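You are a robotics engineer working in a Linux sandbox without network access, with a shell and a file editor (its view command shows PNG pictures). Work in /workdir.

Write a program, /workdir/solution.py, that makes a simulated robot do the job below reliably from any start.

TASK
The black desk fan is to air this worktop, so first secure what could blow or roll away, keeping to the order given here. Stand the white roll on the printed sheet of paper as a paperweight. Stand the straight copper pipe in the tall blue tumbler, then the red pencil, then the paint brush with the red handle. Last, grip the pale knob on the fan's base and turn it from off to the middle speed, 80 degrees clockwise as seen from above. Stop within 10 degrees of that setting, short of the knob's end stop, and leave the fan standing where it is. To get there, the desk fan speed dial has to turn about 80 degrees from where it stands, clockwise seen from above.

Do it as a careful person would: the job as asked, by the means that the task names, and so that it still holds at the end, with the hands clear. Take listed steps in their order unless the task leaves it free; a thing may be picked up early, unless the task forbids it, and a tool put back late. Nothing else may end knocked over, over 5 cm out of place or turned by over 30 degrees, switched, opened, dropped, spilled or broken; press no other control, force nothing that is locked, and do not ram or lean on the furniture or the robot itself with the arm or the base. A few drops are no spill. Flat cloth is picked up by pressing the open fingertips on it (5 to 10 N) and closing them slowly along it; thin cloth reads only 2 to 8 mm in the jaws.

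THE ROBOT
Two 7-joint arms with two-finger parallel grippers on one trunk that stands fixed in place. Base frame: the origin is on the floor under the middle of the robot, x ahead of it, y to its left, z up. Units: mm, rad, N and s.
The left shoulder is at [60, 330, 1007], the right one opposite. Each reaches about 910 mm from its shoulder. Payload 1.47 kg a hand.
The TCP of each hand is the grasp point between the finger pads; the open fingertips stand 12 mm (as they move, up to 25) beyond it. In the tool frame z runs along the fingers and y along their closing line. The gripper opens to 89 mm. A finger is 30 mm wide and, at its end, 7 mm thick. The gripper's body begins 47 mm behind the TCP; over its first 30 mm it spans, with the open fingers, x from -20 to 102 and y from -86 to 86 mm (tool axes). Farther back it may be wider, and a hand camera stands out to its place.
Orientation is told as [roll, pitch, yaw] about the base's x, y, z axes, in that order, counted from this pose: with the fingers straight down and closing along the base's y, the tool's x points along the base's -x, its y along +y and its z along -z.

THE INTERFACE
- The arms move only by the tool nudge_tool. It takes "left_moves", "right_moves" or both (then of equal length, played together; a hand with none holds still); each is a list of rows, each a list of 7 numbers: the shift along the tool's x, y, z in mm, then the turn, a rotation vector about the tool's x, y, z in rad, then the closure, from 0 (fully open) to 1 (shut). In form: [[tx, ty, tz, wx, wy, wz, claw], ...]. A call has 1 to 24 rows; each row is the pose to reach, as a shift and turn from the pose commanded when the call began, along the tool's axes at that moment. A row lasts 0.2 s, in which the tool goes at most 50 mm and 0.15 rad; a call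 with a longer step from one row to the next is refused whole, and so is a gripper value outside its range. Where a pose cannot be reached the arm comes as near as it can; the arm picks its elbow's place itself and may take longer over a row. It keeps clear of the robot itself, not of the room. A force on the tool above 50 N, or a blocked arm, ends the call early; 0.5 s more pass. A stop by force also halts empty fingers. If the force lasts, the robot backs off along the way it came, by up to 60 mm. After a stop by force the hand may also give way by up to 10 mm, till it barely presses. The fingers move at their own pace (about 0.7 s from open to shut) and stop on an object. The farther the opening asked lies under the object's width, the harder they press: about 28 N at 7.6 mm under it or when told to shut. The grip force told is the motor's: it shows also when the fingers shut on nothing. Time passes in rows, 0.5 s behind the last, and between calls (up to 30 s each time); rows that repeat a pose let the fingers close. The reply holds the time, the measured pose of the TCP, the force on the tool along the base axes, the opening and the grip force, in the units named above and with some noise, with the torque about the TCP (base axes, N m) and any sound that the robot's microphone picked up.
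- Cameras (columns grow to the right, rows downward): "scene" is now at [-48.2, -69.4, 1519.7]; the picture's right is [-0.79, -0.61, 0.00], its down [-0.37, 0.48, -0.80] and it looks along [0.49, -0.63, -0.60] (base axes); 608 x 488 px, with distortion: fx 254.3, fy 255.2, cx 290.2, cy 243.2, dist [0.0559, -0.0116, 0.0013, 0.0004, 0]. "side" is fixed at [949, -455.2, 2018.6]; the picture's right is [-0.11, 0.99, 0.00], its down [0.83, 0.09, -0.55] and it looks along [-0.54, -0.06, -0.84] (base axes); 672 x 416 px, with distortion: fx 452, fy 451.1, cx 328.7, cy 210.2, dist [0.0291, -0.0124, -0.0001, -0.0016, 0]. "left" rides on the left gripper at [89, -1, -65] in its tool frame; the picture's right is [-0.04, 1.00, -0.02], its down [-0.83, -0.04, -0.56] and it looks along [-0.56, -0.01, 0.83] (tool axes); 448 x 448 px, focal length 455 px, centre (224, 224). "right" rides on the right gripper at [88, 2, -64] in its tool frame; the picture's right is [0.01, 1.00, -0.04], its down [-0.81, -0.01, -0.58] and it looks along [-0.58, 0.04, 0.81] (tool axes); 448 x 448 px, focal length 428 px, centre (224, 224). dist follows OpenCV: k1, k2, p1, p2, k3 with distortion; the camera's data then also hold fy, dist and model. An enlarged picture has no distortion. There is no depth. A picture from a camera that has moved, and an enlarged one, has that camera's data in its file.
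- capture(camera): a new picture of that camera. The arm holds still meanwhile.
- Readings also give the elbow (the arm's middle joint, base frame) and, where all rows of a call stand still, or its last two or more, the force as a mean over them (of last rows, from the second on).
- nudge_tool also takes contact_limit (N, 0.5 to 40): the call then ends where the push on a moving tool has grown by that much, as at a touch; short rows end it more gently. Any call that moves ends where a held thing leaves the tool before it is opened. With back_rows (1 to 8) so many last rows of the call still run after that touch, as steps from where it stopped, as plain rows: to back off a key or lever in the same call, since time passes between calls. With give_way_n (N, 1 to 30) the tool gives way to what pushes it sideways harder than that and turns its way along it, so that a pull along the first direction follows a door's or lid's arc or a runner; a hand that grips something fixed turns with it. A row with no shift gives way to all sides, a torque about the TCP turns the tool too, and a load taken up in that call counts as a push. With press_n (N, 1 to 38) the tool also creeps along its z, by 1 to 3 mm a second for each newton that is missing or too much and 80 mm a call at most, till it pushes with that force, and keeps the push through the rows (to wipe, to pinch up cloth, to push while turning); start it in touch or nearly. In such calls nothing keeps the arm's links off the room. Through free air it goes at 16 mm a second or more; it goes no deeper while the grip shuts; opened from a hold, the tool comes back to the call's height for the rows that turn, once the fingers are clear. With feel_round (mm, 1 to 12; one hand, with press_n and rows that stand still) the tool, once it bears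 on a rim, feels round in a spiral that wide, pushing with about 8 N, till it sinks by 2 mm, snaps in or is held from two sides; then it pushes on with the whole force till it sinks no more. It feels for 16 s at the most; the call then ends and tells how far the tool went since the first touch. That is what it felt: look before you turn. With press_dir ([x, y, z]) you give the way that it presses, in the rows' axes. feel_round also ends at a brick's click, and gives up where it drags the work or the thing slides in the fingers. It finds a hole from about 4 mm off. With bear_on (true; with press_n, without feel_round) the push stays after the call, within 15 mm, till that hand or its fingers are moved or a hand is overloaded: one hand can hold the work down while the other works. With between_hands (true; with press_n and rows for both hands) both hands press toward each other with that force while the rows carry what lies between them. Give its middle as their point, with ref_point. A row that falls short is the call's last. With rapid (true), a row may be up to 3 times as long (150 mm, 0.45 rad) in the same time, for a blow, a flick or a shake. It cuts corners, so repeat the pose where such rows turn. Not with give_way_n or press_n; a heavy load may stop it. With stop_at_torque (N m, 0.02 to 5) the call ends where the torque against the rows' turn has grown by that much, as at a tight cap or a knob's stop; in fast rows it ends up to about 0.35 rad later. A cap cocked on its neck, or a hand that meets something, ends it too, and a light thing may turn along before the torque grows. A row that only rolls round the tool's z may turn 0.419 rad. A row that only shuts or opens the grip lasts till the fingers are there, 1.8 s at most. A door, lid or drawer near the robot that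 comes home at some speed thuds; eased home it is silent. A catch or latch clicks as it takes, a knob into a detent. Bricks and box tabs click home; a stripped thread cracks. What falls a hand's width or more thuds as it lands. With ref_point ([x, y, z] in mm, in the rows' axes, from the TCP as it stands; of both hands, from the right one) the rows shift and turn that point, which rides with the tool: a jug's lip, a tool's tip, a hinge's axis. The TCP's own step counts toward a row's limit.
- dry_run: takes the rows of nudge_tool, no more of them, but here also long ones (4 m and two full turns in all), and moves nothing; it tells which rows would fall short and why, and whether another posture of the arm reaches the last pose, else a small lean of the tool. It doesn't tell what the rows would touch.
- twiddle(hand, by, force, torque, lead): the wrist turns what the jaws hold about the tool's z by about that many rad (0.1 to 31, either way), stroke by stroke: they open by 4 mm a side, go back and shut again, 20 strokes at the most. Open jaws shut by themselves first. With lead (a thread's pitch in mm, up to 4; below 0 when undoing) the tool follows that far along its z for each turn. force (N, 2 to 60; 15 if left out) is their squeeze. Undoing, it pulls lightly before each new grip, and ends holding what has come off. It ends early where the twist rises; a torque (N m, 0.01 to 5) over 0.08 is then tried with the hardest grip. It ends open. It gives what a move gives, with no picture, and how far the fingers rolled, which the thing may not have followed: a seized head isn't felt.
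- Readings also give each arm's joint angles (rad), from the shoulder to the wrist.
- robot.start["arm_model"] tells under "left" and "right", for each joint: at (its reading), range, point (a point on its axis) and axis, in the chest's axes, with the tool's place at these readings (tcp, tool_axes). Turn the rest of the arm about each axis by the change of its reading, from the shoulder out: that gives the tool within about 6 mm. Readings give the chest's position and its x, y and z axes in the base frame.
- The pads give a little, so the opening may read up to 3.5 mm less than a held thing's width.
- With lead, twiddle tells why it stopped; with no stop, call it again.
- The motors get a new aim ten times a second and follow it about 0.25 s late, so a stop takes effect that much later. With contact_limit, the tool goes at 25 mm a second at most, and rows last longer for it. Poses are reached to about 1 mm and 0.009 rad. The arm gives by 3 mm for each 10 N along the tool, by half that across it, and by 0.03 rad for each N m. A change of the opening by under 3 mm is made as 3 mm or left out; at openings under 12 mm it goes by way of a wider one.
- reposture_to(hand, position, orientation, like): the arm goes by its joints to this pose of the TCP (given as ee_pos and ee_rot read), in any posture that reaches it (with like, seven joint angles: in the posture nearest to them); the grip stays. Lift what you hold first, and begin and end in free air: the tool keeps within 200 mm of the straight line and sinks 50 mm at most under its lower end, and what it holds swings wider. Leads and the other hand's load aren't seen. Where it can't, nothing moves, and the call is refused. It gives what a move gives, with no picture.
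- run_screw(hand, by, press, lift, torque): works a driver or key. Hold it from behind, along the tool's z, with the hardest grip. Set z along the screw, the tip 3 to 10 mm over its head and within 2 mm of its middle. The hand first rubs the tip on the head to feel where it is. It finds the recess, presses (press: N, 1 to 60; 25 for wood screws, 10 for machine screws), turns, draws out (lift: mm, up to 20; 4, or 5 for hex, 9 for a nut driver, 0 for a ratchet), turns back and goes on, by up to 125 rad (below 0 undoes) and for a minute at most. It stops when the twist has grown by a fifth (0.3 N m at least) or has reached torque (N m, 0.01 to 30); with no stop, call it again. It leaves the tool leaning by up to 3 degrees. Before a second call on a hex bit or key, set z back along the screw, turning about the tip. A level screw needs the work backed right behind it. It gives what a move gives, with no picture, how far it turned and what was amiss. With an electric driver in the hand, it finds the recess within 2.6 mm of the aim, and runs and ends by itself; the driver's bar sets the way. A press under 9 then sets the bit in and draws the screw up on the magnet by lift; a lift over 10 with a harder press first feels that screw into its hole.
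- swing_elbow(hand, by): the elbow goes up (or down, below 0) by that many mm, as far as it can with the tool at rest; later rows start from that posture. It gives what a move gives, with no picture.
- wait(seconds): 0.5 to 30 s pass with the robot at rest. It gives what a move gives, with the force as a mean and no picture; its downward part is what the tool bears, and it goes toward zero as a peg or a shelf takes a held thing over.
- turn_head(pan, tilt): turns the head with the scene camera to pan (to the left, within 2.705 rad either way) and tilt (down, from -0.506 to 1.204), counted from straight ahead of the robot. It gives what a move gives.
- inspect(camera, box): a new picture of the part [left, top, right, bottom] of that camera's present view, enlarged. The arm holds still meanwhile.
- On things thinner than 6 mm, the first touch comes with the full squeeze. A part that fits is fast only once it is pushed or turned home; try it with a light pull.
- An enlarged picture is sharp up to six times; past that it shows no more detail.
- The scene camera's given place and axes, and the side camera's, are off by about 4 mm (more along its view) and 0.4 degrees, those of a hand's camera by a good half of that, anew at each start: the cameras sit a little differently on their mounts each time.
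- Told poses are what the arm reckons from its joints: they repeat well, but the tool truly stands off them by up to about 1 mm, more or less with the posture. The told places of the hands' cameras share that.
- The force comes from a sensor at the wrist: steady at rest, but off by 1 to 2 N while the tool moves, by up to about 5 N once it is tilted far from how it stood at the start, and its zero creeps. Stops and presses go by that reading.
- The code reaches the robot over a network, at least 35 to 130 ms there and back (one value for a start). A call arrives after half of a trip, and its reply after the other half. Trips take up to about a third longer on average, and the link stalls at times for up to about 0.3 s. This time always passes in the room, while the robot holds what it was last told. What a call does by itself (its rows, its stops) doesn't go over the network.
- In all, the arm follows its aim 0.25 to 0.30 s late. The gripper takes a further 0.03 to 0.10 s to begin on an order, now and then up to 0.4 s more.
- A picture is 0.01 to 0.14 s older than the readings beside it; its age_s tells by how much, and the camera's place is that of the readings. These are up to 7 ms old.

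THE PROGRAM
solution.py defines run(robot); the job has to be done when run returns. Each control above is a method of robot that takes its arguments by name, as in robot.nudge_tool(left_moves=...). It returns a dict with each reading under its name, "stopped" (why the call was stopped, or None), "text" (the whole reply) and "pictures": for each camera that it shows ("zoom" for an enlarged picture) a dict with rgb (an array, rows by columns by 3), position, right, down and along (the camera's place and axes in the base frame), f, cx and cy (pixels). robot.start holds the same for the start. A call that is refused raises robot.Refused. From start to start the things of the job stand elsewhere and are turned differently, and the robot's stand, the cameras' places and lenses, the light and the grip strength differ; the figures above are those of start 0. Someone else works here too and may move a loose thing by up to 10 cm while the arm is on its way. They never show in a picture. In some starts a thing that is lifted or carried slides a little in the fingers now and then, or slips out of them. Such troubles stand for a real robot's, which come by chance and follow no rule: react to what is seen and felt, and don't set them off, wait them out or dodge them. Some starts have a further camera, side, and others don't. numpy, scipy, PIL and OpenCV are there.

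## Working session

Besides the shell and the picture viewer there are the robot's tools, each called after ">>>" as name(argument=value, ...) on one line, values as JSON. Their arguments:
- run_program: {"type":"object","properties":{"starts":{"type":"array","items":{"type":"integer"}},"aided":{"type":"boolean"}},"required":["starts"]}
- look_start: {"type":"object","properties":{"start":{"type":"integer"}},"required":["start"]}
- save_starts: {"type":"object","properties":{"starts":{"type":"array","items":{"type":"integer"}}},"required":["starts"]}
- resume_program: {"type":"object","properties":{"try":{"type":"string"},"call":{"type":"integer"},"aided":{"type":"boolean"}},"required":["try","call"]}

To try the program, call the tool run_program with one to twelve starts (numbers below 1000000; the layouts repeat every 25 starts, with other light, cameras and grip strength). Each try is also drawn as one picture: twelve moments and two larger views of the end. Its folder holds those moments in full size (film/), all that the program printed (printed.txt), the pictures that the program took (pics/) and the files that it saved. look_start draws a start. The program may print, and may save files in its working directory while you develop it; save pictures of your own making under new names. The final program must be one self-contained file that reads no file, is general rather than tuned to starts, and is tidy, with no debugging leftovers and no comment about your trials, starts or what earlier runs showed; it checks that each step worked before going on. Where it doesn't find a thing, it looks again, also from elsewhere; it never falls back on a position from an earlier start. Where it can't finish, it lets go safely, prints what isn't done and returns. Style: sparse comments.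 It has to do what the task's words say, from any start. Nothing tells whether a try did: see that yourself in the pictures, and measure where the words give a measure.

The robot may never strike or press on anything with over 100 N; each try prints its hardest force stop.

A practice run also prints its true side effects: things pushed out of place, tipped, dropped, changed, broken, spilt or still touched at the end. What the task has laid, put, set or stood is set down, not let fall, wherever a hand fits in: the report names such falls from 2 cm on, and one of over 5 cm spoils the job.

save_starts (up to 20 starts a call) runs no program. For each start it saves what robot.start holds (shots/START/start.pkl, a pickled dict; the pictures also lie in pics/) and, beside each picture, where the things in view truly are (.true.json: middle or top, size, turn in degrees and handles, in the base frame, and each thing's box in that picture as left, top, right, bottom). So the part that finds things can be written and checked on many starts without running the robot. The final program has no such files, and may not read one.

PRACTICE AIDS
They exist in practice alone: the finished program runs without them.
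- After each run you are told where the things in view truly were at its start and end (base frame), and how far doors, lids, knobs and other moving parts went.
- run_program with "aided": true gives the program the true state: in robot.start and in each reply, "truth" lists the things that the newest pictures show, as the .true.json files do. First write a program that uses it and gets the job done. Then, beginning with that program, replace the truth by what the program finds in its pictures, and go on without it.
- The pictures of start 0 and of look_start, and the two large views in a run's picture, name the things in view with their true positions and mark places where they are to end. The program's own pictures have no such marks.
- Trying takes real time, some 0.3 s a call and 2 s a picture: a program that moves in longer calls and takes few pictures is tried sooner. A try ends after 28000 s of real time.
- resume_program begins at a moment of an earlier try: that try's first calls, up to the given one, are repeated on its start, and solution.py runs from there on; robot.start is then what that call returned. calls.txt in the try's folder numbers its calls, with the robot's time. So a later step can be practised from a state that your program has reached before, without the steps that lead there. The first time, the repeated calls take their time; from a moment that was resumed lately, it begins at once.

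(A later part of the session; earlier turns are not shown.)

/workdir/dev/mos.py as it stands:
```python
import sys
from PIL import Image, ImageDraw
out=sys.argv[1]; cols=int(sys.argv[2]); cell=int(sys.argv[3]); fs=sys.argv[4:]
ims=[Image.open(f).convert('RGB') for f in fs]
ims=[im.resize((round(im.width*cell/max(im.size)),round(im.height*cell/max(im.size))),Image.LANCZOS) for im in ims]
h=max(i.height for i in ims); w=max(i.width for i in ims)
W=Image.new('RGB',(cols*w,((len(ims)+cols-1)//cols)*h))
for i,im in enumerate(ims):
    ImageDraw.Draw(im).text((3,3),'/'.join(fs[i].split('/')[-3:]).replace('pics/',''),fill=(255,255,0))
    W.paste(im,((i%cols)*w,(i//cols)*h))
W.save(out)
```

>>> run_program(starts=[500,501,502,503,504,505,506,507,508,509,510,511])

```text
start 500: the program ran to its end; ended at 803 s after 527 calls; force stops 0; side effects: none; picture: runs/040_start500/film.png
truly, at the start (base frame, mm): masking film roll middle [611.0, -704.0, 925.0], turned 55.0 degrees; delivery note middle [476.0, -1012.0, 877.0], its own corners [[488.0, -888.0, 876.0], [363.0, -959.0, 876.0], [464.0, -1137.0, 877.0], [590.0, -1065.0, 876.0]], 100% lying open; copper pipe offcut middle [508.0, -554.0, 883.0], turned 60.0 degrees; tall tumbler middle [284.0, -940.0, 964.0], turned -14.0 degrees; carpenters pencil middle [385.0, -666.0, 880.0], turned 172.0 degrees; paint brush middle [629.0, -831.0, 884.0], turned -39.0 degrees; desk fan speed dial middle [102.0, -1070.0, 922.0], turned to 0.0 degrees (shut 0.0, open 120.0); drink shaker lid middle [636.0, -515.0, 1058.0], turned 92.0 degrees; drink shaker middle [636.0, -515.0, 953.0], turned 92.0 degrees
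truly, at the end (base frame, mm): masking film roll middle [476.0, -1014.0, 925.0], turned -66.0 degrees; delivery note middle [476.0, -1013.0, 877.0], its own corners [[487.0, -888.0, 876.0], [362.0, -960.0, 876.0], [465.0, -1137.0, 877.0], [590.0, -1065.0, 876.0]], 100% lying open; copper pipe offcut middle [289.0, -959.0, 939.0], turned 163.0 degrees; tall tumbler middle [284.0, -940.0, 964.0], turned -14.0 degrees; carpenters pencil middle [301.0, -939.0, 942.0], turned 23.0 degrees; paint brush middle [288.0, -944.0, 987.0], turned -41.0 degrees; desk fan speed dial middle [102.0, -1070.0, 922.0], turned to 81.9 degrees (shut 0.0, open 120.0)
truly, parts that move: desk fan speed dial turns from 0 (shut) to 120 (open) degrees: 0 at the start, 0 to 81.9 on the way, 81.9 at the end; desk fan vanes turns from 0 (shut) to 180 (open) degrees: 0 at the start, 0 to 103206 on the way, 103206 at the end; shallow glass cupboard door turns from 0 (shut) to 100 (open) degrees: 0 at the start, 0 to 0 on the way, 0 at the end; outer curved door turns from 0 (shut) to 80 (open) degrees: 0 at the start, 0 to 0 on the way, 0 at the end

start 501: the program ran to its end; ended at 570 s after 377 calls; force stops 0; side effects: none; picture: runs/040_start501/film.png
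truly, at the start (base frame, mm): masking film roll middle [593.0, 777.0, 983.0], turned 106.0 degrees; delivery note middle [783.0, 496.0, 934.0], its own corners [[652.0, 522.0, 933.0], [715.0, 382.0, 933.0], [914.0, 471.0, 934.0], [851.0, 611.0, 933.0]], 100% lying open; copper pipe offcut middle [311.0, 577.0, 941.0], turned -156.0 degrees; tall tumbler middle [563.0, 253.0, 1027.0], turned -137.0 degrees; carpenters pencil middle [450.0, 435.0, 937.0], turned 83.0 degrees; paint brush middle [609.0, 646.0, 942.0], turned -136.0 degrees; desk fan speed dial middle [811.0, 71.0, 982.0], turned to 0.0 degrees (shut 0.0, open 120.0); drink shaker lid middle [291.0, 736.0, 1142.0], turned -138.0 degrees
truly, at the end (base frame, mm): masking film roll middle [784.0, 496.0, 983.0], turned 46.0 degrees; delivery note middle [785.0, 497.0, 934.0], its own corners [[655.0, 528.0, 933.0], [712.0, 386.0, 933.0], [914.0, 466.0, 934.0], [858.0, 609.0, 933.0]], 100% lying open; copper pipe offcut middle [564.0, 243.0, 999.0], turned 51.0 degrees; tall tumbler middle [563.0, 253.0, 1027.0], turned -137.0 degrees; carpenters pencil middle [580.0, 235.0, 1003.0], turned 109.0 degrees; paint brush middle [560.0, 255.0, 1052.0], turned -60.0 degrees; desk fan speed dial middle [810.0, 70.0, 982.0], turned to 79.9 degrees (shut 0.0, open 120.0)
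truly, parts that move: desk fan speed dial turns from 0 (shut) to 120 (open) degrees: 0 at the start, 0 to 79.9 on the way, 79.9 at the end; shallow glass cupboard door turns from 0 (shut) to 100 (open) degrees: 0 at the start, 0 to 0 on the way, 0 at the end; desk fan vanes turns from 0 (shut) to 180 (open) degrees: 0 at the start, 0 to 151046 on the way, 151046 at the end

start 502: the program ran to its end; ended at 606 s after 400 calls; force stops 0; side effects: none; picture: runs/040_start502/film.png
truly, at the start (base frame, mm): masking film roll middle [423.0, 774.0, 1000.0], turned -128.0 degrees; delivery note middle [734.0, 540.0, 950.0], its own corners [[600.0, 560.0, 950.0], [670.0, 420.0, 950.0], [869.0, 520.0, 950.0], [798.0, 660.0, 950.0]], 100% lying open; copper pipe offcut middle [477.0, 468.0, 957.0], turned -21.0 degrees; tall tumbler middle [300.0, 536.0, 1045.0], turned -173.0 degrees; carpenters pencil middle [573.0, 563.0, 953.0], turned 38.0 degrees; paint brush middle [534.0, 752.0, 958.0], turned 36.0 degrees; desk fan speed dial middle [769.0, 140.0, 1000.0], turned to 0.0 degrees (shut 0.0, open 120.0)
truly, at the end (base frame, mm): masking film roll middle [734.0, 540.0, 1001.0], turned 142.0 degrees; delivery note middle [734.0, 540.0, 950.0], its own corners [[600.0, 559.0, 950.0], [671.0, 420.0, 950.0], [869.0, 520.0, 950.0], [798.0, 660.0, 950.0]], 100% lying open; copper pipe offcut middle [319.0, 536.0, 1018.0], turned -37.0 degrees; tall tumbler middle [300.0, 536.0, 1045.0], turned -172.0 degrees; carpenters pencil middle [295.0, 528.0, 1015.0], turned 154.0 degrees; paint brush middle [303.0, 538.0, 1068.0], turned -50.0 degrees; desk fan speed dial middle [768.0, 141.0, 1000.0], turned to 78.9 degrees (shut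 0.0, open 120.0)
truly, parts that move: desk fan speed dial turns from 0 (shut) to 120 (open) degrees: 0 at the start, 0 to 78.9 on the way, 78.9 at the end; desk fan vanes turns from 0 (shut) to 180 (open) degrees: 0 at the start, 0 to 149679 on the way, 149679 at the end; shallow glass cupboard door turns from 0 (shut) to 100 (open) degrees: 0 at the start, 0 to 0 on the way, 0 at the end

start 503: the program ran to its end; ended at 620 s after 431 calls; force stops 0; side effects: tape roll tipped; picture: runs/040_start503/film.png
truly, at the start (base frame, mm): masking film roll middle [827.0, 254.0, 907.0], turned 51.0 degrees; delivery note middle [808.0, -92.0, 860.0], its own corners [[734.0, 6.0, 860.0], [690.0, -129.0, 860.0], [882.0, -191.0, 860.0], [926.0, -56.0, 860.0]], 100% lying open; copper pipe offcut middle [570.0, 186.0, 867.0], turned 5.0 degrees; tall tumbler middle [537.0, 96.0, 946.0], turned -163.0 degrees; carpenters pencil middle [488.0, -63.0, 863.0], turned 150.0 degrees; paint brush middle [780.0, 118.0, 868.0], turned -178.0 degrees; desk fan speed dial middle [567.0, -385.0, 905.0], turned to 0.0 degrees (shut 0.0, open 120.0); desk fan vanes middle [594.0, -381.0, 1115.0], turned to 0.0 degrees (shut 0.0, open 180.0)
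truly, at the end (base frame, mm): masking film roll middle [808.0, -93.0, 907.0], turned 53.0 degrees; delivery note middle [807.0, -92.0, 860.0], its own corners [[732.0, 6.0, 860.0], [689.0, -130.0, 860.0], [882.0, -191.0, 860.0], [925.0, -55.0, 860.0]], 100% lying open; copper pipe offcut middle [552.0, 105.0, 922.0], turned -78.0 degrees; tall tumbler middle [537.0, 96.0, 946.0], turned -163.0 degrees; carpenters pencil middle [539.0, 113.0, 924.0], turned 90.0 degrees; paint brush middle [539.0, 101.0, 970.0], turned 60.0 degrees; desk fan speed dial middle [568.0, -386.0, 905.0], turned to 79.1 degrees (shut 0.0, open 120.0)
truly, parts that move: desk fan speed dial turns from 0 (shut) to 120 (open) degrees: 0 at the start, 0 to 79.1 on the way, 79.1 at the end; desk fan vanes turns from 0 (shut) to 180 (open) degrees: 0 at the start, 0 to 78123.4 on the way, 78123.4 at the end; shallow glass cupboard door turns from 0 (shut) to 100 (open) degrees: 0 at the start, 0 to 0 on the way, 0 at the end; shallow china cupboard door turns from 0 (shut) to 100 (open) degrees: 0 at the start, 0 to 0 on the way, 0 at the end; outer curved door turns from 0 (shut) to 80 (open) degrees: 0 at the start, 0 to 0 on the way, 0 at the end

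start 504: the program ran to its end; ended at 545 s after 370 calls; force stops 0; side effects: none; picture: runs/040_start504/film.png
truly, at the start (base frame, mm): masking film roll middle [871.0, -252.0, 882.0], turned 5.0 degrees; delivery note middle [875.0, -578.0, 838.0], its own corners [[818.0, -473.0, 838.0], [756.0, -596.0, 838.0], [931.0, -684.0, 838.0], [993.0, -560.0, 838.0]], 100% lying open; copper pipe offcut middle [652.0, -345.0, 844.0], turned -63.0 degrees; tall tumbler middle [674.0, -633.0, 921.0], turned 89.0 degrees; carpenters pencil middle [601.0, -456.0, 841.0], turned -109.0 degrees; paint brush middle [890.0, -358.0, 845.0], turned 171.0 degrees; desk fan speed dial middle [602.0, -852.0, 882.0], turned to 0.0 degrees (shut 0.0, open 120.0)
truly, at the end (base frame, mm): masking film roll middle [873.0, -578.0, 882.0], turned -84.0 degrees; delivery note middle [875.0, -578.0, 838.0], its own corners [[818.0, -473.0, 838.0], [757.0, -597.0, 838.0], [931.0, -683.0, 838.0], [993.0, -560.0, 838.0]], 100% lying open; copper pipe offcut middle [677.0, -648.0, 898.0], turned 107.0 degrees; tall tumbler middle [674.0, -633.0, 921.0], turned 89.0 degrees; carpenters pencil middle [663.0, -621.0, 897.0], turned 51.0 degrees; paint brush middle [677.0, -635.0, 943.0], turned -87.0 degrees; desk fan speed dial middle [602.0, -853.0, 882.0], turned to 80.3 degrees (shut 0.0, open 120.0)
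truly, parts that move: desk fan speed dial turns from 0 (shut) to 120 (open) degrees: 0 at the start, 0 to 80.3 on the way, 80.3 at the end; shallow glass cupboard door turns from 0 (shut) to 100 (open) degrees: 0 at the start, 0 to 0 on the way, 0 at the end; desk fan vanes turns from 0 (shut) to 180 (open) degrees: 0 at the start, 0 to 110637 on the way, 110637 at the end; outer curved door turns from 0 (shut) to 80 (open) degrees: 15.3 at the start, 15.3 to 15.3 on the way, 15.3 at the end; shallow china cupboard door turns from 0 (shut) to 100 (open) degrees: 18.8 at the start, 18.8 to 18.8 on the way, 18.8 at the end

start 505: the program ran to its end; ended at 518 s after 360 calls; force stops 0; side effects: none; picture: runs/040_start505/film.png
truly, at the start (base frame, mm): masking film roll middle [710.0, 886.0, 922.0], turned 78.0 degrees; delivery note middle [766.0, 554.0, 875.0], its own corners [[687.0, 649.0, 875.0], [650.0, 511.0, 875.0], [845.0, 459.0, 875.0], [882.0, 597.0, 875.0]], 100% lying open; copper pipe offcut middle [535.0, 650.0, 882.0], turned -68.0 degrees; tall tumbler middle [543.0, 512.0, 962.0], turned -176.0 degrees; carpenters pencil middle [442.0, 690.0, 878.0], turned 129.0 degrees; paint brush middle [728.0, 763.0, 883.0], turned -175.0 degrees; desk fan speed dial middle [563.0, 217.0, 921.0], turned to 0.0 degrees (shut 0.0, open 120.0); desk fan vanes middle [585.0, 234.0, 1130.0], turned to 0.0 degrees (shut 0.0, open 180.0)
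truly, at the end (base frame, mm): masking film roll middle [765.0, 554.0, 922.0], turned -11.0 degrees; delivery note middle [766.0, 554.0, 875.0], its own corners [[687.0, 649.0, 875.0], [650.0, 511.0, 875.0], [845.0, 459.0, 875.0], [882.0, 596.0, 875.0]], 100% lying open; copper pipe offcut middle [547.0, 524.0, 937.0], turned -88.0 degrees; tall tumbler middle [541.0, 515.0, 962.0], turned 179.0 degrees; carpenters pencil middle [560.0, 524.0, 940.0], turned 98.0 degrees; paint brush middle [544.0, 516.0, 984.0], turned 44.0 degrees; desk fan speed dial middle [563.0, 217.0, 921.0], turned to 80.1 degrees (shut 0.0, open 120.0)
truly, parts that move: desk fan speed dial turns from 0 (shut) to 120 (open) degrees: 0 at the start, 0 to 80.1 on the way, 80.1 at the end; desk fan vanes turns from 0 (shut) to 180 (open) degrees: 0 at the start, 0 to 63882.6 on the way, 63882.6 at the end; shallow china cupboard door turns from 0 (shut) to 100 (open) degrees: 0 at the start, 0 to 0 on the way, 0 at the end; shallow glass cupboard door turns from 0 (shut) to 100 (open) degrees: 19.2 at the start, 19.2 to 19.2 on the way, 19.2 at the end

start 506: the program ran to its end; ended at 489 s after 316 calls; force stops 0; side effects: none; picture: runs/040_start506/film.png
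truly, at the start (base frame, mm): masking film roll middle [692.0, -634.0, 970.0], turned -61.0 degrees; delivery note middle [447.0, -887.0, 922.0], its own corners [[481.0, -759.0, 922.0], [338.0, -813.0, 922.0], [413.0, -1015.0, 922.0], [556.0, -962.0, 922.0]], 100% lying open; copper pipe offcut middle [397.0, -577.0, 929.0], turned -53.0 degrees; tall tumbler middle [260.0, -686.0, 1015.0], turned 4.0 degrees; carpenters pencil middle [428.0, -453.0, 926.0], turned 7.0 degrees; paint brush middle [604.0, -694.0, 931.0], turned -43.0 degrees; desk fan speed dial middle [96.0, -872.0, 971.0], turned to 0.0 degrees (shut 0.0, open 120.0); drink shaker lid middle [655.0, -469.0, 1125.0], turned 141.0 degrees
truly, at the end (base frame, mm): masking film roll middle [446.0, -888.0, 971.0], turned 177.0 degrees; delivery note middle [447.0, -887.0, 922.0], its own corners [[481.0, -759.0, 922.0], [338.0, -813.0, 922.0], [413.0, -1015.0, 922.0], [556.0, -962.0, 922.0]], 100% lying open; copper pipe offcut middle [262.0, -712.0, 988.0], turned 96.0 degrees; tall tumbler middle [260.0, -687.0, 1015.0], turned 3.0 degrees; carpenters pencil middle [247.0, -682.0, 986.0], turned 74.0 degrees; paint brush middle [265.0, -681.0, 1039.0], turned 148.0 degrees; desk fan speed dial middle [95.0, -873.0, 971.0], turned to 81.3 degrees (shut 0.0, open 120.0)
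truly, parts that move: desk fan speed dial turns from 0 (shut) to 120 (open) degrees: 0 at the start, 0 to 81.4 on the way, 81.3 at the end; desk fan vanes turns from 0 (shut) to 180 (open) degrees: 0 at the start, 0 to 112904 on the way, 112904 at the end; shallow glass cupboard door turns from 0 (shut) to 100 (open) degrees: 18.2 at the start, 18.2 to 18.2 on the way, 18.2 at the end

start 507: the program ran to its end; ended at 547 s after 364 calls; force stops 0; side effects: none; picture: runs/040_start507/film.png
truly, at the start (base frame, mm): masking film roll middle [338.0, 817.0, 1025.0], turned -165.0 degrees; delivery note middle [594.0, 597.0, 976.0], its own corners [[456.0, 610.0, 975.0], [535.0, 471.0, 975.0], [732.0, 583.0, 976.0], [653.0, 722.0, 975.0]], 100% lying open; copper pipe offcut middle [103.0, 581.0, 983.0], turned 145.0 degrees; tall tumbler middle [230.0, 441.0, 1072.0], turned -116.0 degrees; carpenters pencil middle [401.0, 395.0, 979.0], turned 46.0 degrees; paint brush middle [402.0, 741.0, 984.0], turned -135.0 degrees; desk fan speed dial middle [668.0, 153.0, 1026.0], turned to 0.0 degrees (shut 0.0, open 120.0)
truly, at the end (base frame, mm): masking film roll middle [595.0, 598.0, 1025.0], turned 134.0 degrees; delivery note middle [594.0, 597.0, 976.0], its own corners [[456.0, 610.0, 975.0], [535.0, 471.0, 975.0], [732.0, 583.0, 976.0], [653.0, 722.0, 975.0]], 100% lying open; copper pipe offcut middle [235.0, 459.0, 1044.0], turned 25.0 degrees; tall tumbler middle [230.0, 441.0, 1072.0], turned -116.0 degrees; carpenters pencil middle [226.0, 414.0, 1047.0], turned 47.0 degrees; paint brush middle [226.0, 430.0, 1098.0], turned 25.0 degrees; desk fan speed dial middle [669.0, 152.0, 1026.0], turned to 82.8 degrees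 (shut 0.0, open 120.0)
truly, parts that move: desk fan speed dial turns from 0 (shut) to 120 (open) degrees: 0 at the start, 0 to 82.8 on the way, 82.8 at the end; desk fan vanes turns from 0 (shut) to 180 (open) degrees: 0 at the start, 0 to 52842 on the way, 52842 at the end; shallow glass cupboard door turns from 0 (shut) to 100 (open) degrees: 0 at the start, 0 to 0 on the way, 0 at the end

start 508: the program ran to its end; ended at 766 s after 527 calls; force stops 0; side effects: none; picture: runs/040_start508/film.png
truly, at the start (base frame, mm): masking film roll middle [768.0, 848.0, 944.0], turned -151.0 degrees; delivery note middle [778.0, 519.0, 897.0], its own corners [[697.0, 619.0, 897.0], [657.0, 476.0, 897.0], [859.0, 419.0, 897.0], [899.0, 561.0, 897.0]], 100% lying open; copper pipe offcut middle [674.0, 634.0, 904.0], turned 11.0 degrees; tall tumbler middle [540.0, 832.0, 987.0], turned -95.0 degrees; carpenters pencil middle [477.0, 877.0, 900.0], turned 87.0 degrees; paint brush middle [740.0, 739.0, 905.0], turned -176.0 degrees; desk fan speed dial middle [539.0, 193.0, 944.0], turned to 0.0 degrees (shut 0.0, open 120.0); desk fan vanes middle [565.0, 204.0, 1162.0], turned to 0.0 degrees (shut 0.0, open 180.0); desk fan middle [604.0, 220.0, 1096.0], turned -68.0 degrees
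truly, at the end (base frame, mm): masking film roll middle [775.0, 521.0, 944.0], turned 119.0 degrees; delivery note middle [779.0, 519.0, 897.0], its own corners [[698.0, 619.0, 897.0], [657.0, 477.0, 897.0], [859.0, 418.0, 897.0], [900.0, 561.0, 897.0]], 100% lying open; copper pipe offcut middle [544.0, 840.0, 961.0], turned -74.0 degrees; tall tumbler middle [540.0, 832.0, 987.0], turned -95.0 degrees; carpenters pencil middle [522.0, 816.0, 962.0], turned 140.0 degrees; paint brush middle [538.0, 822.0, 1011.0], turned -10.0 degrees; desk fan speed dial middle [539.0, 193.0, 944.0], turned to 80.7 degrees (shut 0.0, open 120.0)
truly, parts that move: desk fan speed dial turns from 0 (shut) to 120 (open) degrees: 0 at the start, 0 to 80.7 on the way, 80.7 at the end; desk fan vanes turns from 0 (shut) to 180 (open) degrees: 0 at the start, 0 to 53106.2 on the way, 53106.2 at the end; shallow glass cupboard door turns from 0 (shut) to 100 (open) degrees: 19.7 at the start, 19.7 to 19.7 on the way, 19.7 at the end

start 509: the program ran to its end; ended at 642 s after 444 calls; force stops 0; side effects: none; picture: runs/040_start509/film.png
truly, at the start (base frame, mm): masking film roll middle [677.0, 875.0, 889.0], turned -172.0 degrees; delivery note middle [743.0, 532.0, 845.0], its own corners [[667.0, 624.0, 845.0], [631.0, 492.0, 845.0], [819.0, 440.0, 845.0], [855.0, 573.0, 845.0]], 100% lying open; copper pipe offcut middle [531.0, 691.0, 851.0], turned -166.0 degrees; tall tumbler middle [432.0, 645.0, 928.0], turned -8.0 degrees; carpenters pencil middle [490.0, 776.0, 848.0], turned 166.0 degrees; paint brush middle [698.0, 751.0, 852.0], turned 149.0 degrees; desk fan speed dial middle [527.0, 199.0, 889.0], turned to 0.0 degrees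 (shut 0.0, open 120.0); desk fan vanes middle [548.0, 215.0, 1091.0], turned to 0.0 degrees (shut 0.0, open 180.0); desk fan middle [579.0, 238.0, 1030.0], turned -52.0 degrees
truly, at the end (base frame, mm): masking film roll middle [747.0, 532.0, 889.0], turned 127.0 degrees; delivery note middle [742.0, 532.0, 845.0], its own corners [[666.0, 624.0, 845.0], [630.0, 491.0, 845.0], [818.0, 440.0, 845.0], [854.0, 572.0, 845.0]], 100% lying open; copper pipe offcut middle [439.0, 645.0, 904.0], turned 159.0 degrees; tall tumbler middle [432.0, 645.0, 928.0], turned -8.0 degrees; carpenters pencil middle [434.0, 665.0, 907.0], turned -36.0 degrees; paint brush middle [430.0, 640.0, 951.0], turned 59.0 degrees; desk fan speed dial middle [526.0, 199.0, 889.0], turned to 80.0 degrees (shut 0.0, open 120.0)
truly, parts that move: desk fan speed dial turns from 0 (shut) to 120 (open) degrees: 0 at the start, 0 to 80 on the way, 80 at the end; desk fan vanes turns from 0 (shut) to 180 (open) degrees: 0 at the start, 0 to 77428.8 on the way, 77428.8 at the end; shallow glass cupboard door turns from 0 (shut) to 100 (open) degrees: 0 at the start, 0 to 0 on the way, 0 at the end; outer curved door turns from 0 (shut) to 80 (open) degrees: 15.6 at the start, 15.6 to 15.6 on the way, 15.6 at the end; shallow china cupboard door turns from 0 (shut) to 100 (open) degrees: 0 at the start, 0 to 0 on the way, 0 at the end

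start 510: the program ran to its end; ended at 576 s after 401 calls; force stops 0; side effects: none; picture: runs/040_start510/film.png
truly, at the start (base frame, mm): masking film roll middle [507.0, 798.0, 992.0], turned -46.0 degrees; delivery note middle [713.0, 507.0, 944.0], its own corners [[582.0, 541.0, 943.0], [637.0, 395.0, 943.0], [844.0, 473.0, 944.0], [789.0, 619.0, 943.0]], 100% lying open; copper pipe offcut middle [285.0, 579.0, 951.0], turned 61.0 degrees; tall tumbler middle [440.0, 396.0, 1038.0], turned 162.0 degrees; carpenters pencil middle [284.0, 446.0, 947.0], turned 141.0 degrees; paint brush middle [546.0, 669.0, 952.0], turned -139.0 degrees; desk fan speed dial middle [701.0, 107.0, 993.0], turned to 0.0 degrees (shut 0.0, open 120.0); drink shaker lid middle [323.0, 759.0, 1141.0], turned 136.0 degrees; drink shaker middle [323.0, 759.0, 1027.0], turned 136.0 degrees
truly, at the end (base frame, mm): masking film roll middle [712.0, 507.0, 992.0], turned 132.0 degrees; delivery note middle [712.0, 506.0, 944.0], its own corners [[581.0, 540.0, 943.0], [636.0, 394.0, 943.0], [843.0, 472.0, 944.0], [788.0, 618.0, 944.0]], 100% lying open; copper pipe offcut middle [445.0, 413.0, 1011.0], turned -108.0 degrees; tall tumbler middle [440.0, 396.0, 1038.0], turned 162.0 degrees; carpenters pencil middle [458.0, 400.0, 1013.0], turned 86.0 degrees; paint brush middle [441.0, 396.0, 1062.0], turned 66.0 degrees; desk fan speed dial middle [702.0, 106.0, 993.0], turned to 81.2 degrees (shut 0.0, open 120.0)
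truly, parts that move: desk fan speed dial turns from 0 (shut) to 120 (open) degrees: 0 at the start, 0 to 81.2 on the way, 81.2 at the end; desk fan vanes turns from 0 (shut) to 180 (open) degrees: 0 at the start, 0 to 45297.4 on the way, 45297.4 at the end; shallow glass cupboard door turns from 0 (shut) to 100 (open) degrees: 0 at the start, 0 to 0 on the way, 0 at the end

start 511: the program ran to its end; ended at 571 s after 386 calls; force stops 0; side effects: none; picture: runs/040_start511/film.png
truly, at the start (base frame, mm): masking film roll middle [814.0, 394.0, 969.0], turned 17.0 degrees; delivery note middle [807.0, 39.0, 922.0], its own corners [[725.0, 141.0, 921.0], [683.0, -5.0, 921.0], [890.0, -64.0, 922.0], [932.0, 82.0, 921.0]], 100% lying open; copper pipe offcut middle [512.0, 296.0, 929.0], turned 49.0 degrees; tall tumbler middle [489.0, 6.0, 1014.0], turned 34.0 degrees; carpenters pencil middle [484.0, 100.0, 925.0], turned 4.0 degrees; paint brush middle [813.0, 278.0, 930.0], turned -168.0 degrees; desk fan speed dial middle [574.0, -238.0, 970.0], turned to 0.0 degrees (shut 0.0, open 120.0); desk fan vanes middle [600.0, -253.0, 1193.0], turned to 0.0 degrees (shut 0.0, open 180.0)
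truly, at the end (base frame, mm): masking film roll middle [808.0, 39.0, 970.0], turned -72.0 degrees; delivery note middle [807.0, 39.0, 921.0], its own corners [[725.0, 142.0, 921.0], [683.0, -4.0, 921.0], [889.0, -64.0, 922.0], [932.0, 81.0, 921.0]], 100% lying open; copper pipe offcut middle [482.0, 10.0, 987.0], turned -15.0 degrees; tall tumbler middle [489.0, 6.0, 1014.0], turned 34.0 degrees; carpenters pencil middle [497.0, 12.0, 985.0], turned -35.0 degrees; paint brush middle [489.0, 0.0, 1038.0], turned 79.0 degrees; desk fan speed dial middle [574.0, -239.0, 970.0], turned to 81.1 degrees (shut 0.0, open 120.0)
truly, parts that move: desk fan speed dial turns from 0 (shut) to 120 (open) degrees: 0 at the start, 0 to 81.1 on the way, 81.1 at the end; desk fan vanes turns from 0 (shut) to 180 (open) degrees: 0 at the start, 0 to 149157 on the way, 149157 at the end; shallow glass cupboard door turns from 0 (shut) to 100 (open) degrees: 0 at the start, 0 to 0 on the way, 0 at the end
```

```bash
cd /workdir; md5sum solution.py; ls runs/040_start503 runs/040_start503/film; ls runs/040_start503/pics | head -150 | tr '\n' ' '; echo; cat runs/040_start503/printed.txt; head -20 runs/040_start503/calls.txt | cut -c1-250
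```

```text
2cb458ffde4ff2884770d46398fe0197  solution.py
runs/040_start503:
calls.txt
film
film.png
pics
printed.txt
solution.py

runs/040_start503/film:
00_0s.png
01_22s.png
02_54s.png
03_82s.png
04_111s.png
05_143s.png
06_210s.png
07_262s.png
08_325s.png
09_402s.png
10_554s.png
11_620s.png
000_left.json 000_left.png 000_right.json 000_right.png 000_scene.json 000_scene.png 000_side.json 000_side.png 029_left.json 029_left.png 031_left.json 031_left.png 034_left.json 034_left.png 037_left.json 037_left.png 039_left.json 039_left.png 041_left.json 041_left.png 062_right.json 062_right.png 064_right.json 064_right.png 066_right.json 066_right.png 068_right.json 068_right.png 071_right.json 071_right.png 073_right.json 073_right.png 083_left.json 083_left.png 085_left.json 085_left.png 088_left.json 088_left.png 096_right.json 096_right.png 098_right.json 098_right.png 101_right.json 101_right.png 106_right.json 106_right.png 109_right.json 109_right.png 111_right.json 111_right.png 160_left.json 160_left.png 167_left.json 167_left.png 171_left.json 171_left.png 179_left.json 179_left.png 181_left.json 181_left.png 195_left.json 195_left.png 201_left.json 201_left.png 205_left.json 205_left.png 209_left.json 209_left.png 223_left.json 223_left.png 232_left.json 232_left.png 234_left.json 234_left.png 257_left.json 257_left.png 265_left.json 265_left.png 270_left.json 270_left.png 273_left.json 273_left.png 277_left.json 277_left.png 292_left.json 292_left.png 294_left.json 294_left.png 316_left.json 316_left.png 322_left.json 322_left.png 324_left.json 324_left.png 327_left.json 327_left.png 338_right.json 338_right.png 340_right.json 340_right.png 354_right.json 354_right.png 361_right.json 361_right.png 364_right.json 364_right.png 367_right.json 367_right.png 371_right.json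 371_right.png 383_left.json 383_left.png 385_left.json 385_left.png 399_left.json 399_left.png 406_left.json 406_left.png 417_zoom.json 417_zoom.png 438_zoom.json 438_zoom.png 466_zoom.json 466_zoom.png 
1 1.0 s reposture_to
2 1.9 s reposture_to
3 2.8 s reposture_to
4 3.8 s reposture_to
5 5.9 s reposture_to
6 8.2 s reposture_to
7 9.7 s reposture_to
8 11.2 s reposture_to
9 12.2 s reposture_to
10 13.1 s reposture_to
11 14.1 s reposture_to
12 16.3 s reposture_to
13 18.6 s reposture_to
14 20.1 s reposture_to
15 21.6 s reposture_to
16 22.8 s reposture_to
17 23.9 s reposture_to
18 24.8 s reposture_to
19 25.9 s reposture_to
20 27.1 s reposture_to
```

View /workdir/runs/040_start503/film.png

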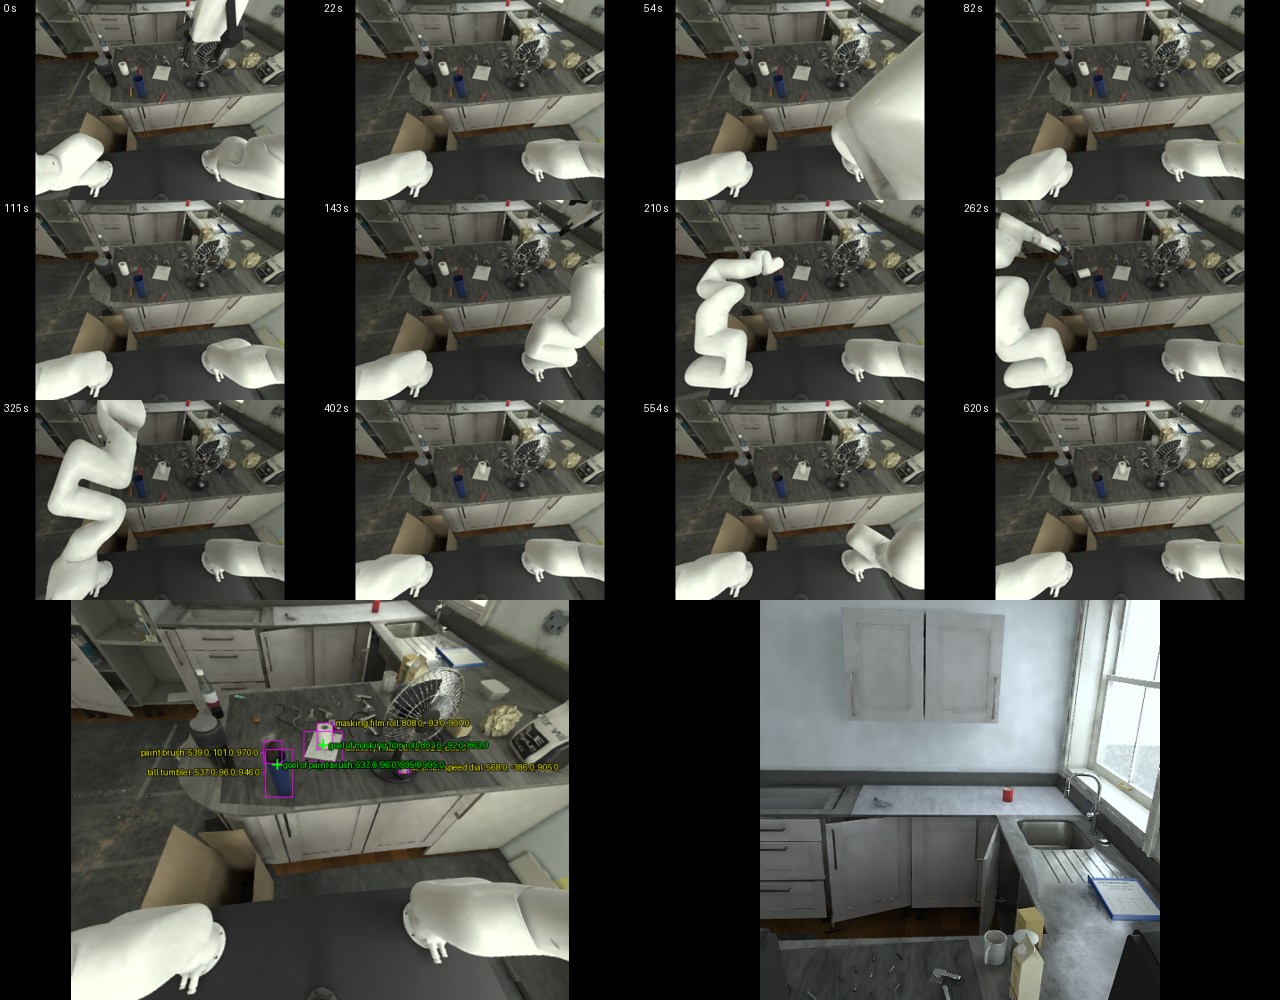

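```bash
cd /workdir && cat shots/*/*.true.json shots/*/pics/*.true.json 2>/dev/null | grep -o '"name": *"[^"]*"' | sort | uniq -c | sort -rn | head -30; find shots/3 -type f | head; cd runs/040_start503/pics && python3 /workdir/dev/mos.py /tmp/m503.png 4 330 167_left.png 171_left.png 179_left.png 181_left.png 195_left.png 201_left.png 205_left.png 209_left.png 223_left.png 232_left.png 234_left.png 257_left.png 265_left.png 270_left.png 273_left.png 277_left.png; sed -n 176,260p ../calls.txt | tr '\n' ';'
```

```text
    160 "name": "tall tumbler"
    160 "name": "paint brush"
    160 "name": "masking film roll"
    160 "name": "desk fan speed dial"
    160 "name": "delivery note"
    160 "name": "copper pipe offcut"
    160 "name": "carpenters pencil"
     68 "name": "desk fan vanes"
     52 "name": "drink shaker lid"
     40 "name": "desk fan"
     36 "name": "drink shaker"
shots/3/start.pkl
shots/3/pics/000_scene.png
shots/3/pics/000_left.json
shots/3/pics/000_left.png
shots/3/pics/000_side.true.json
shots/3/pics/000_scene.json
shots/3/pics/000_scene.true.json
shots/3/pics/000_right.true.json
shots/3/pics/000_right.png
shots/3/pics/000_left.true.json
176 236.6 s reposture_to;177 237.9 s reposture_to;178 239.0 s reposture_to;179 239.1 s capture;180 241.3 s reposture_to;181 242.4 s reposture_to;182 243.5 s reposture_to;183 244.7 s reposture_to;184 246.1 s reposture_to;185 247.5 s reposture_to;186 248.9 s reposture_to;187 250.1 s reposture_to;188 251.1 s reposture_to;189 252.1 s reposture_to;190 253.1 s reposture_to;191 254.2 s reposture_to;192 254.2 s capture;193 261.8 s reposture_to;194 262.8 s reposture_to;195 263.7 s reposture_to;196 264.8 s reposture_to;197 265.9 s reposture_to;198 267.5 s reposture_to;199 268.9 s reposture_to;200 269.0 s capture;201 270.4 s nudge_tool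;202 270.4 s capture;203 273.5 s nudge_tool;204 275.1 s nudge_tool;205 276.6 s nudge_tool;206 277.8 s reposture_to;207 278.7 s reposture_to;208 279.7 s reposture_to;209 281.0 s reposture_to;210 282.1 s reposture_to;211 283.2 s reposture_to;212 284.4 s reposture_to;213 285.6 s reposture_to;214 286.6 s reposture_to;215 287.8 s reposture_to;216 290.4 s nudge_tool;217 292.3 s nudge_tool;218 293.9 s nudge_tool;219 296.4 s nudge_tool;220 297.6 s reposture_to;221 298.8 s reposture_to;222 300.0 s reposture_to;223 300.0 s capture;224 302.8 s reposture_to;225 304.3 s reposture_to;226 305.9 s reposture_to;227 307.4 s reposture_to;228 308.9 s reposture_to;229 310.3 s reposture_to;230 310.3 s capture;231 314.0 s reposture_to;232 316.1 s reposture_to;233 317.9 s reposture_to;234 319.9 s reposture_to;235 320.0 s capture;236 322.1 s reposture_to;237 323.6 s reposture_to;238 323.7 s capture;239 325.4 s reposture_to;240 326.6 s reposture_to;241 326.6 s capture;242 331.2 s nudge_tool;243 332.6 s reposture_to;244 333.8 s reposture_to;245 335.1 s reposture_to;246 336.4 s reposture_to;247 337.6 s reposture_to;248 338.9 s reposture_to;249 340.1 s reposture_to;250 342.1 s reposture_to;251 343.4 s reposture_to;252 344.7 s reposture_to;253 345.9 s reposture_to;254 347.0 s reposture_to;255 347.0 s capture;256 348.5 s nudge_tool;257 348.5 s capture;258 352.2 s nudge_tool;259 354.1 s nudge_tool;260 354.8 s nudge_tool;
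```

View /tmp/m503.png

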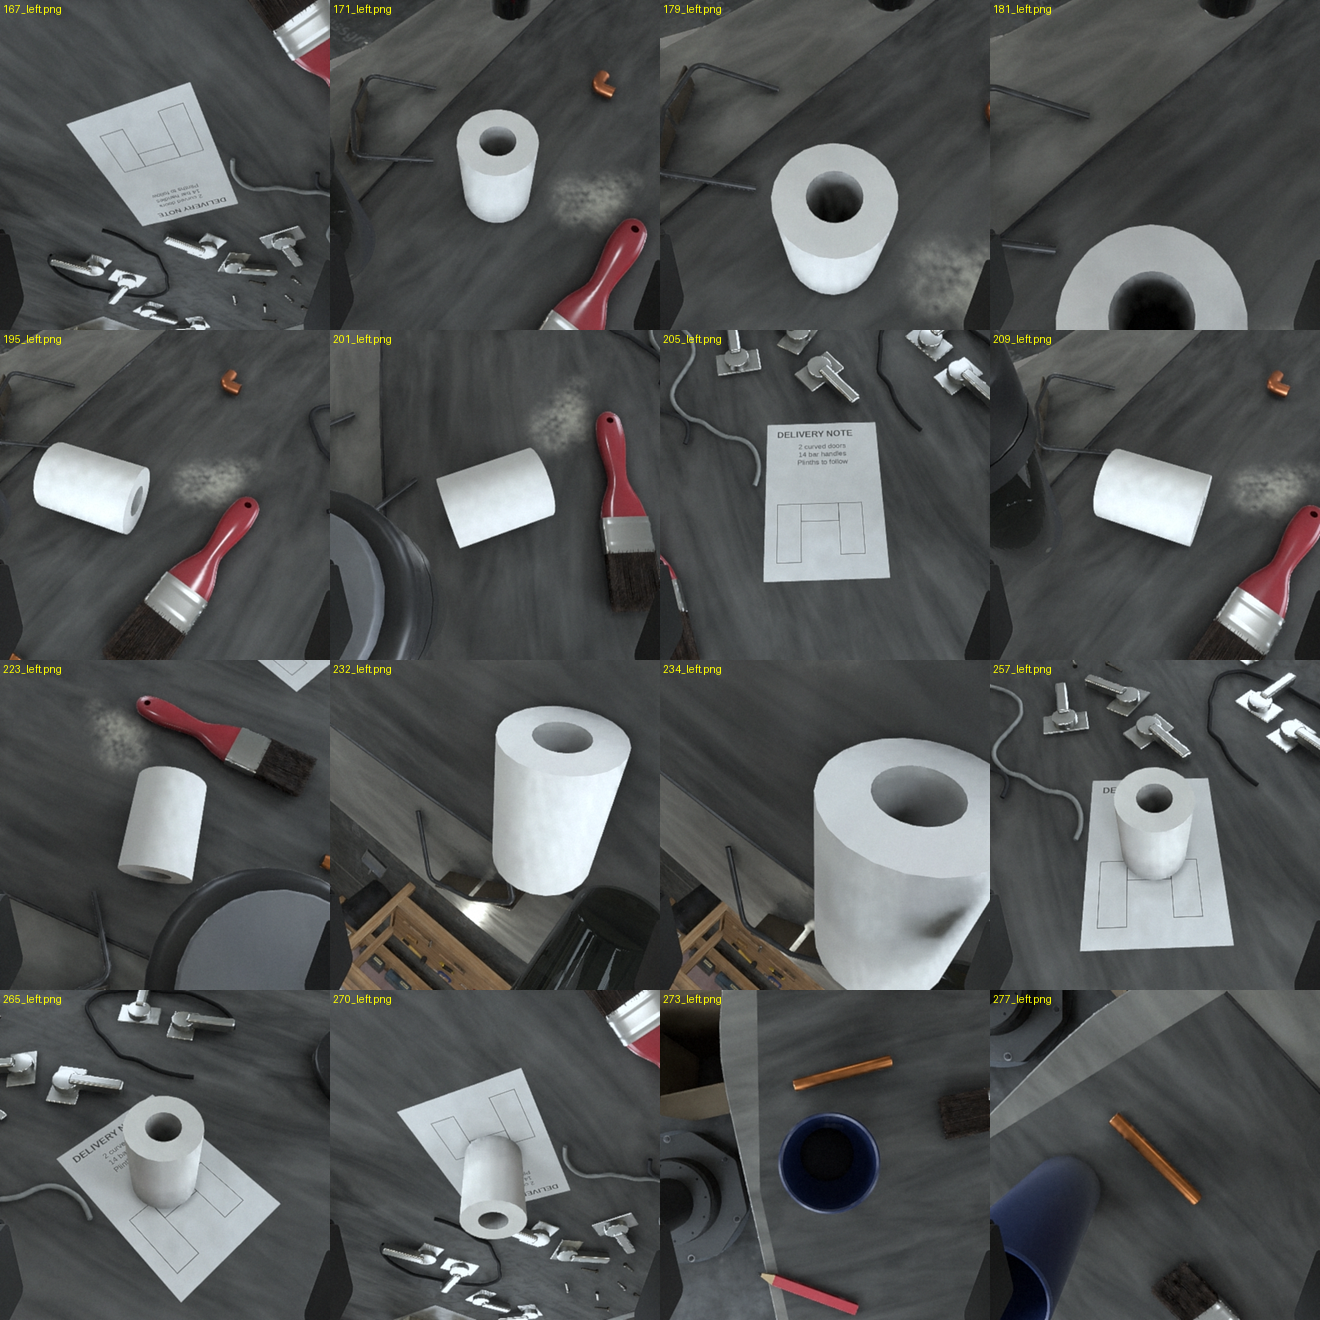

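```bash
cd /workdir; cat dev/x_drop.py; echo ------; cat dev/x_log.py; python3 - <<'E'
import cv2, numpy as np
a=cv2.imread('runs/040_start503/film/01_22s.png'); b=cv2.imread('runs/040_start503/film/11_620s.png')
print(a.shape)
d=np.clip(np.abs(cv2.GaussianBlur(a,(0,0),1).astype(int)-cv2.GaussianBlur(b,(0,0),1))*5,0,255).astype(np.uint8)
h=a.shape[0]
s=slice(int(h*.08),int(h*.58)); c=slice(int(a.shape[1]*.15),None)
o=np.vstack([cv2.resize(x[s,c],None,fx=1.8,fy=1.8,interpolation=cv2.INTER_CUBIC) for x in (a,b,d)])
cv2.imwrite('/tmp/d503.png',o); print(o.shape)
E
```

```text
# dev only: lay the roll on its side on the way, then stop after the roll step
_set_down=set_down; DROPPED=[]
def set_down(arm,places,extras=0.0):
    if arm.load.name=='roll' and not DROPPED:
        DROPPED.append(1); w=arm.world; rng=np.random.default_rng(int(abs(arm.pose[0,3])*10))
        here=(arm.pose@arm.load.pose)[:3,3]*[1,1,0]+w.level*UP
        for k in range(40):
            foot=here+(w.things['sheet'].foot-here)*rng.uniform(0,.8); a=rng.uniform(0,6.28)
            poses=[turned_about(pose_of(foot+35*UP,turn(UP*y)),foot+70*UP,heading(a)*1.0)@np.linalg.inv(arm.load.pose) for y in np.arange(12)*np.pi/6]
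            if w.distance(foot+70*UP)<80 and k<30: continue
            try: arm.body.approach({arm:[[p] for p in poses]},FULL_GAP); break
            except NoWay: pass
        arm.jaws(89); arm.line(shifted(arm.pose,60*UP)); arm.jaws(0)
        raise Trouble('dropped on purpose')
    return _set_down(arm,places,extras)
Job.stand_in_tumbler=lambda self,name: None
Job.set_knob=lambda self: None
------
import pickle, traceback, time
LOG=[]; TRUTH={}; TEXT=[]
np.set_printoptions(precision=1,suppress=True,linewidth=200)
def note(*a): TEXT.append(' '.join(str(x) for x in a))
def stack(): return '>'.join(f.name for f in traceback.extract_stack()[:-2] if f.filename==stack.__code__.co_filename and f.name not in('run','wrapper','picture','call','line','follow','_run','<lambda>','attempt','persist','weigh_sheet_down','stand_in_tumbler','get_ready','try_seat','__exit__','set_knob','approach','go','travel'))
_picture=Arm.picture
def picture(self,zoom=1):
    p=_picture(self,zoom); rd=self.body.readings
    LOG.append((self.side,dict({k:v for k,v in rd.items() if k not in('pictures','arm_model')},tag=CUR[0]+' '+stack().replace('>spot','').split('>')[-1]),dict(rd['pictures'][self.side if zoom==1 else 'zoom'],position=p.eye),p.hidden))
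    note('   PIC',len(LOG)-1,self.side,LOG[-1][1]['tag']); return p
Arm.picture=picture
_call=Body.call
def call(self,control,**a):
    try: r=_call(self,control,**a)
    except Trouble as e: note('   REFUSED',stack(),str(e)[:150]); raise
    TRUTH.update({t['name']:t for t in r.get('truth',[])}); N[0]+=1
    CALLS.append((N[0],control,{s:(r.get(s+'_joint angles'),r.get(s+'_finger_gap')) for s in SIDES},[(x.side,x.load.name,x.load.pose,x.load.size) for x in self.arms if x.load],a.get('like')))
    if control not in('capture','inspect'):
        s=a.get('hand') or ('left' if 'left_moves' in a else 'right'); A=np.array
        note(f"  {N[0]} t{r['t']}",control[:5],s[0],stack(),A(r[s+'_ee_pos']),'F',A(r[s+'_force']),'M',np.round(r[s+'_moment'],2).tolist(),'g',r[s+'_finger_gap'],('STOP '+str(r['stopped'])[:90]) if r['stopped'] else '',r.get('heard') or '')
    return r
Body.call=call
CUR=['']; N=[0]; CALLS=[]
def traced(name,show=lambda a,r:''):
    f=globals()[name]
    def wrapper(*a,**k):
        names=[x for x in a if isinstance(x,str)]; old=CUR[0]
        if names: CUR[0]=names[0]
        t=time.process_time()
        try: r=f(*a,**k)
        except Exception as e: note('!!',name,names,type(e).__name__,e); raise
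        finally: CUR[0]=old
        note('==',name,names,show(a,r),f'cpu{time.process_time()-t:.0f}'); return r
    globals()[name]=wrapper
def sh_thing(t): return f'{t.foot} yaw {np.degrees(t.yaw):.0f} {t.size} {"" if t.upright else "LYING"}'
traced('find',lambda a,r:sh_thing(r))
traced('plan_pick',lambda a,p:f"{p.arm.side} tilt {np.degrees(np.arccos(-p.grip.pose[2,2])):.0f} {'u' if p.grip.pose[2,0]>0 else 'd'} along {p.grip.point[0]:.0f} skew {p.grip.skew:.1f} open {p.grip.opening:.0f} cost {p.cost:.1f} {'RELAY' if p.relay is not None else ''}")
traced('feel_level',lambda a,r:a[0].world.level)
traced('survey',lambda a,r:f'{a[0].world.level} '+' | '.join(n+' '+sh_thing(t) for n,t in a[0].world.things.items()))
traced('insert',lambda a,r:r); traced('grasp'); traced('set_down'); traced('stroke',lambda a,r:f'{np.degrees(a[1]):.1f}'); traced('free_hands')
_travel=Arm.travel
def travel(self,goal):
    try: return _travel(self,goal)
    except NoWay as e: note('   NOWAY',e); raise
Arm.travel=travel
_route=Router.route
def route(self):
    r=_route(self)
    if r and self.midway_room[1]<24: note('   CAUTION',self.midway_room[1]/25,len(r))
    return r
Router.route=route
_spot=spot
def spot(arm,name,close=True):
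    p,f=_spot(arm,name,close); TEXT[-1]+=f" {'' if close else 'wide'} el{np.degrees(np.arcsin(-p.axes[2,2])):.0f} "+str([round(float(x.misfit),1) for x in f[:3]]); return p,f
_differ=shows_more
def shows_more(a,b): note('== differ',np.round(np.percentile(np.where(norm(MOUTH[:, None] - MOUTH) < 0.085, norm(b[:, None] - a), np.inf).min(1),95),2)); return _differ(a,b)
_share=shown_share
def shown_share(p,t,**k):
    r=_share(p,t,**k)
    if t.size[2]>0: note('== share',t.name,round(float(r),2))
    return r
traced('calibrate',lambda a,r:f'{a[0].side} {a[0].mount_error}')
_persist=Job.persist
def persist(self,step):
    def wrapper():
        try: return step()
        except Exception as e: note('TROUBLE',type(e).__name__,e,'' if isinstance(e,Trouble) else traceback.format_exc()); WORLDS.append((N[0],plain(self.world))); raise
    return _persist(self,wrapper)
Job.persist=persist; WORLDS=[]
def plain(w): return w.level,{n:(t.pose.copy(),t.size.copy()) for n,t in w.things.items()}
def run(robot):
    job=Job(robot)
    try: job.run()
    except Exception: note(traceback.format_exc()); raise
    finally:
        WORLDS.append((N[0],plain(job.world)))
        pickle.dump((dict(robot.start),LOG,WORLDS,CALLS),open('log.pkl','wb')); open('log.txt','w').write('\n'.join(TEXT)+'\n')
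(400, 640, 3)
(1074, 979, 3)
```

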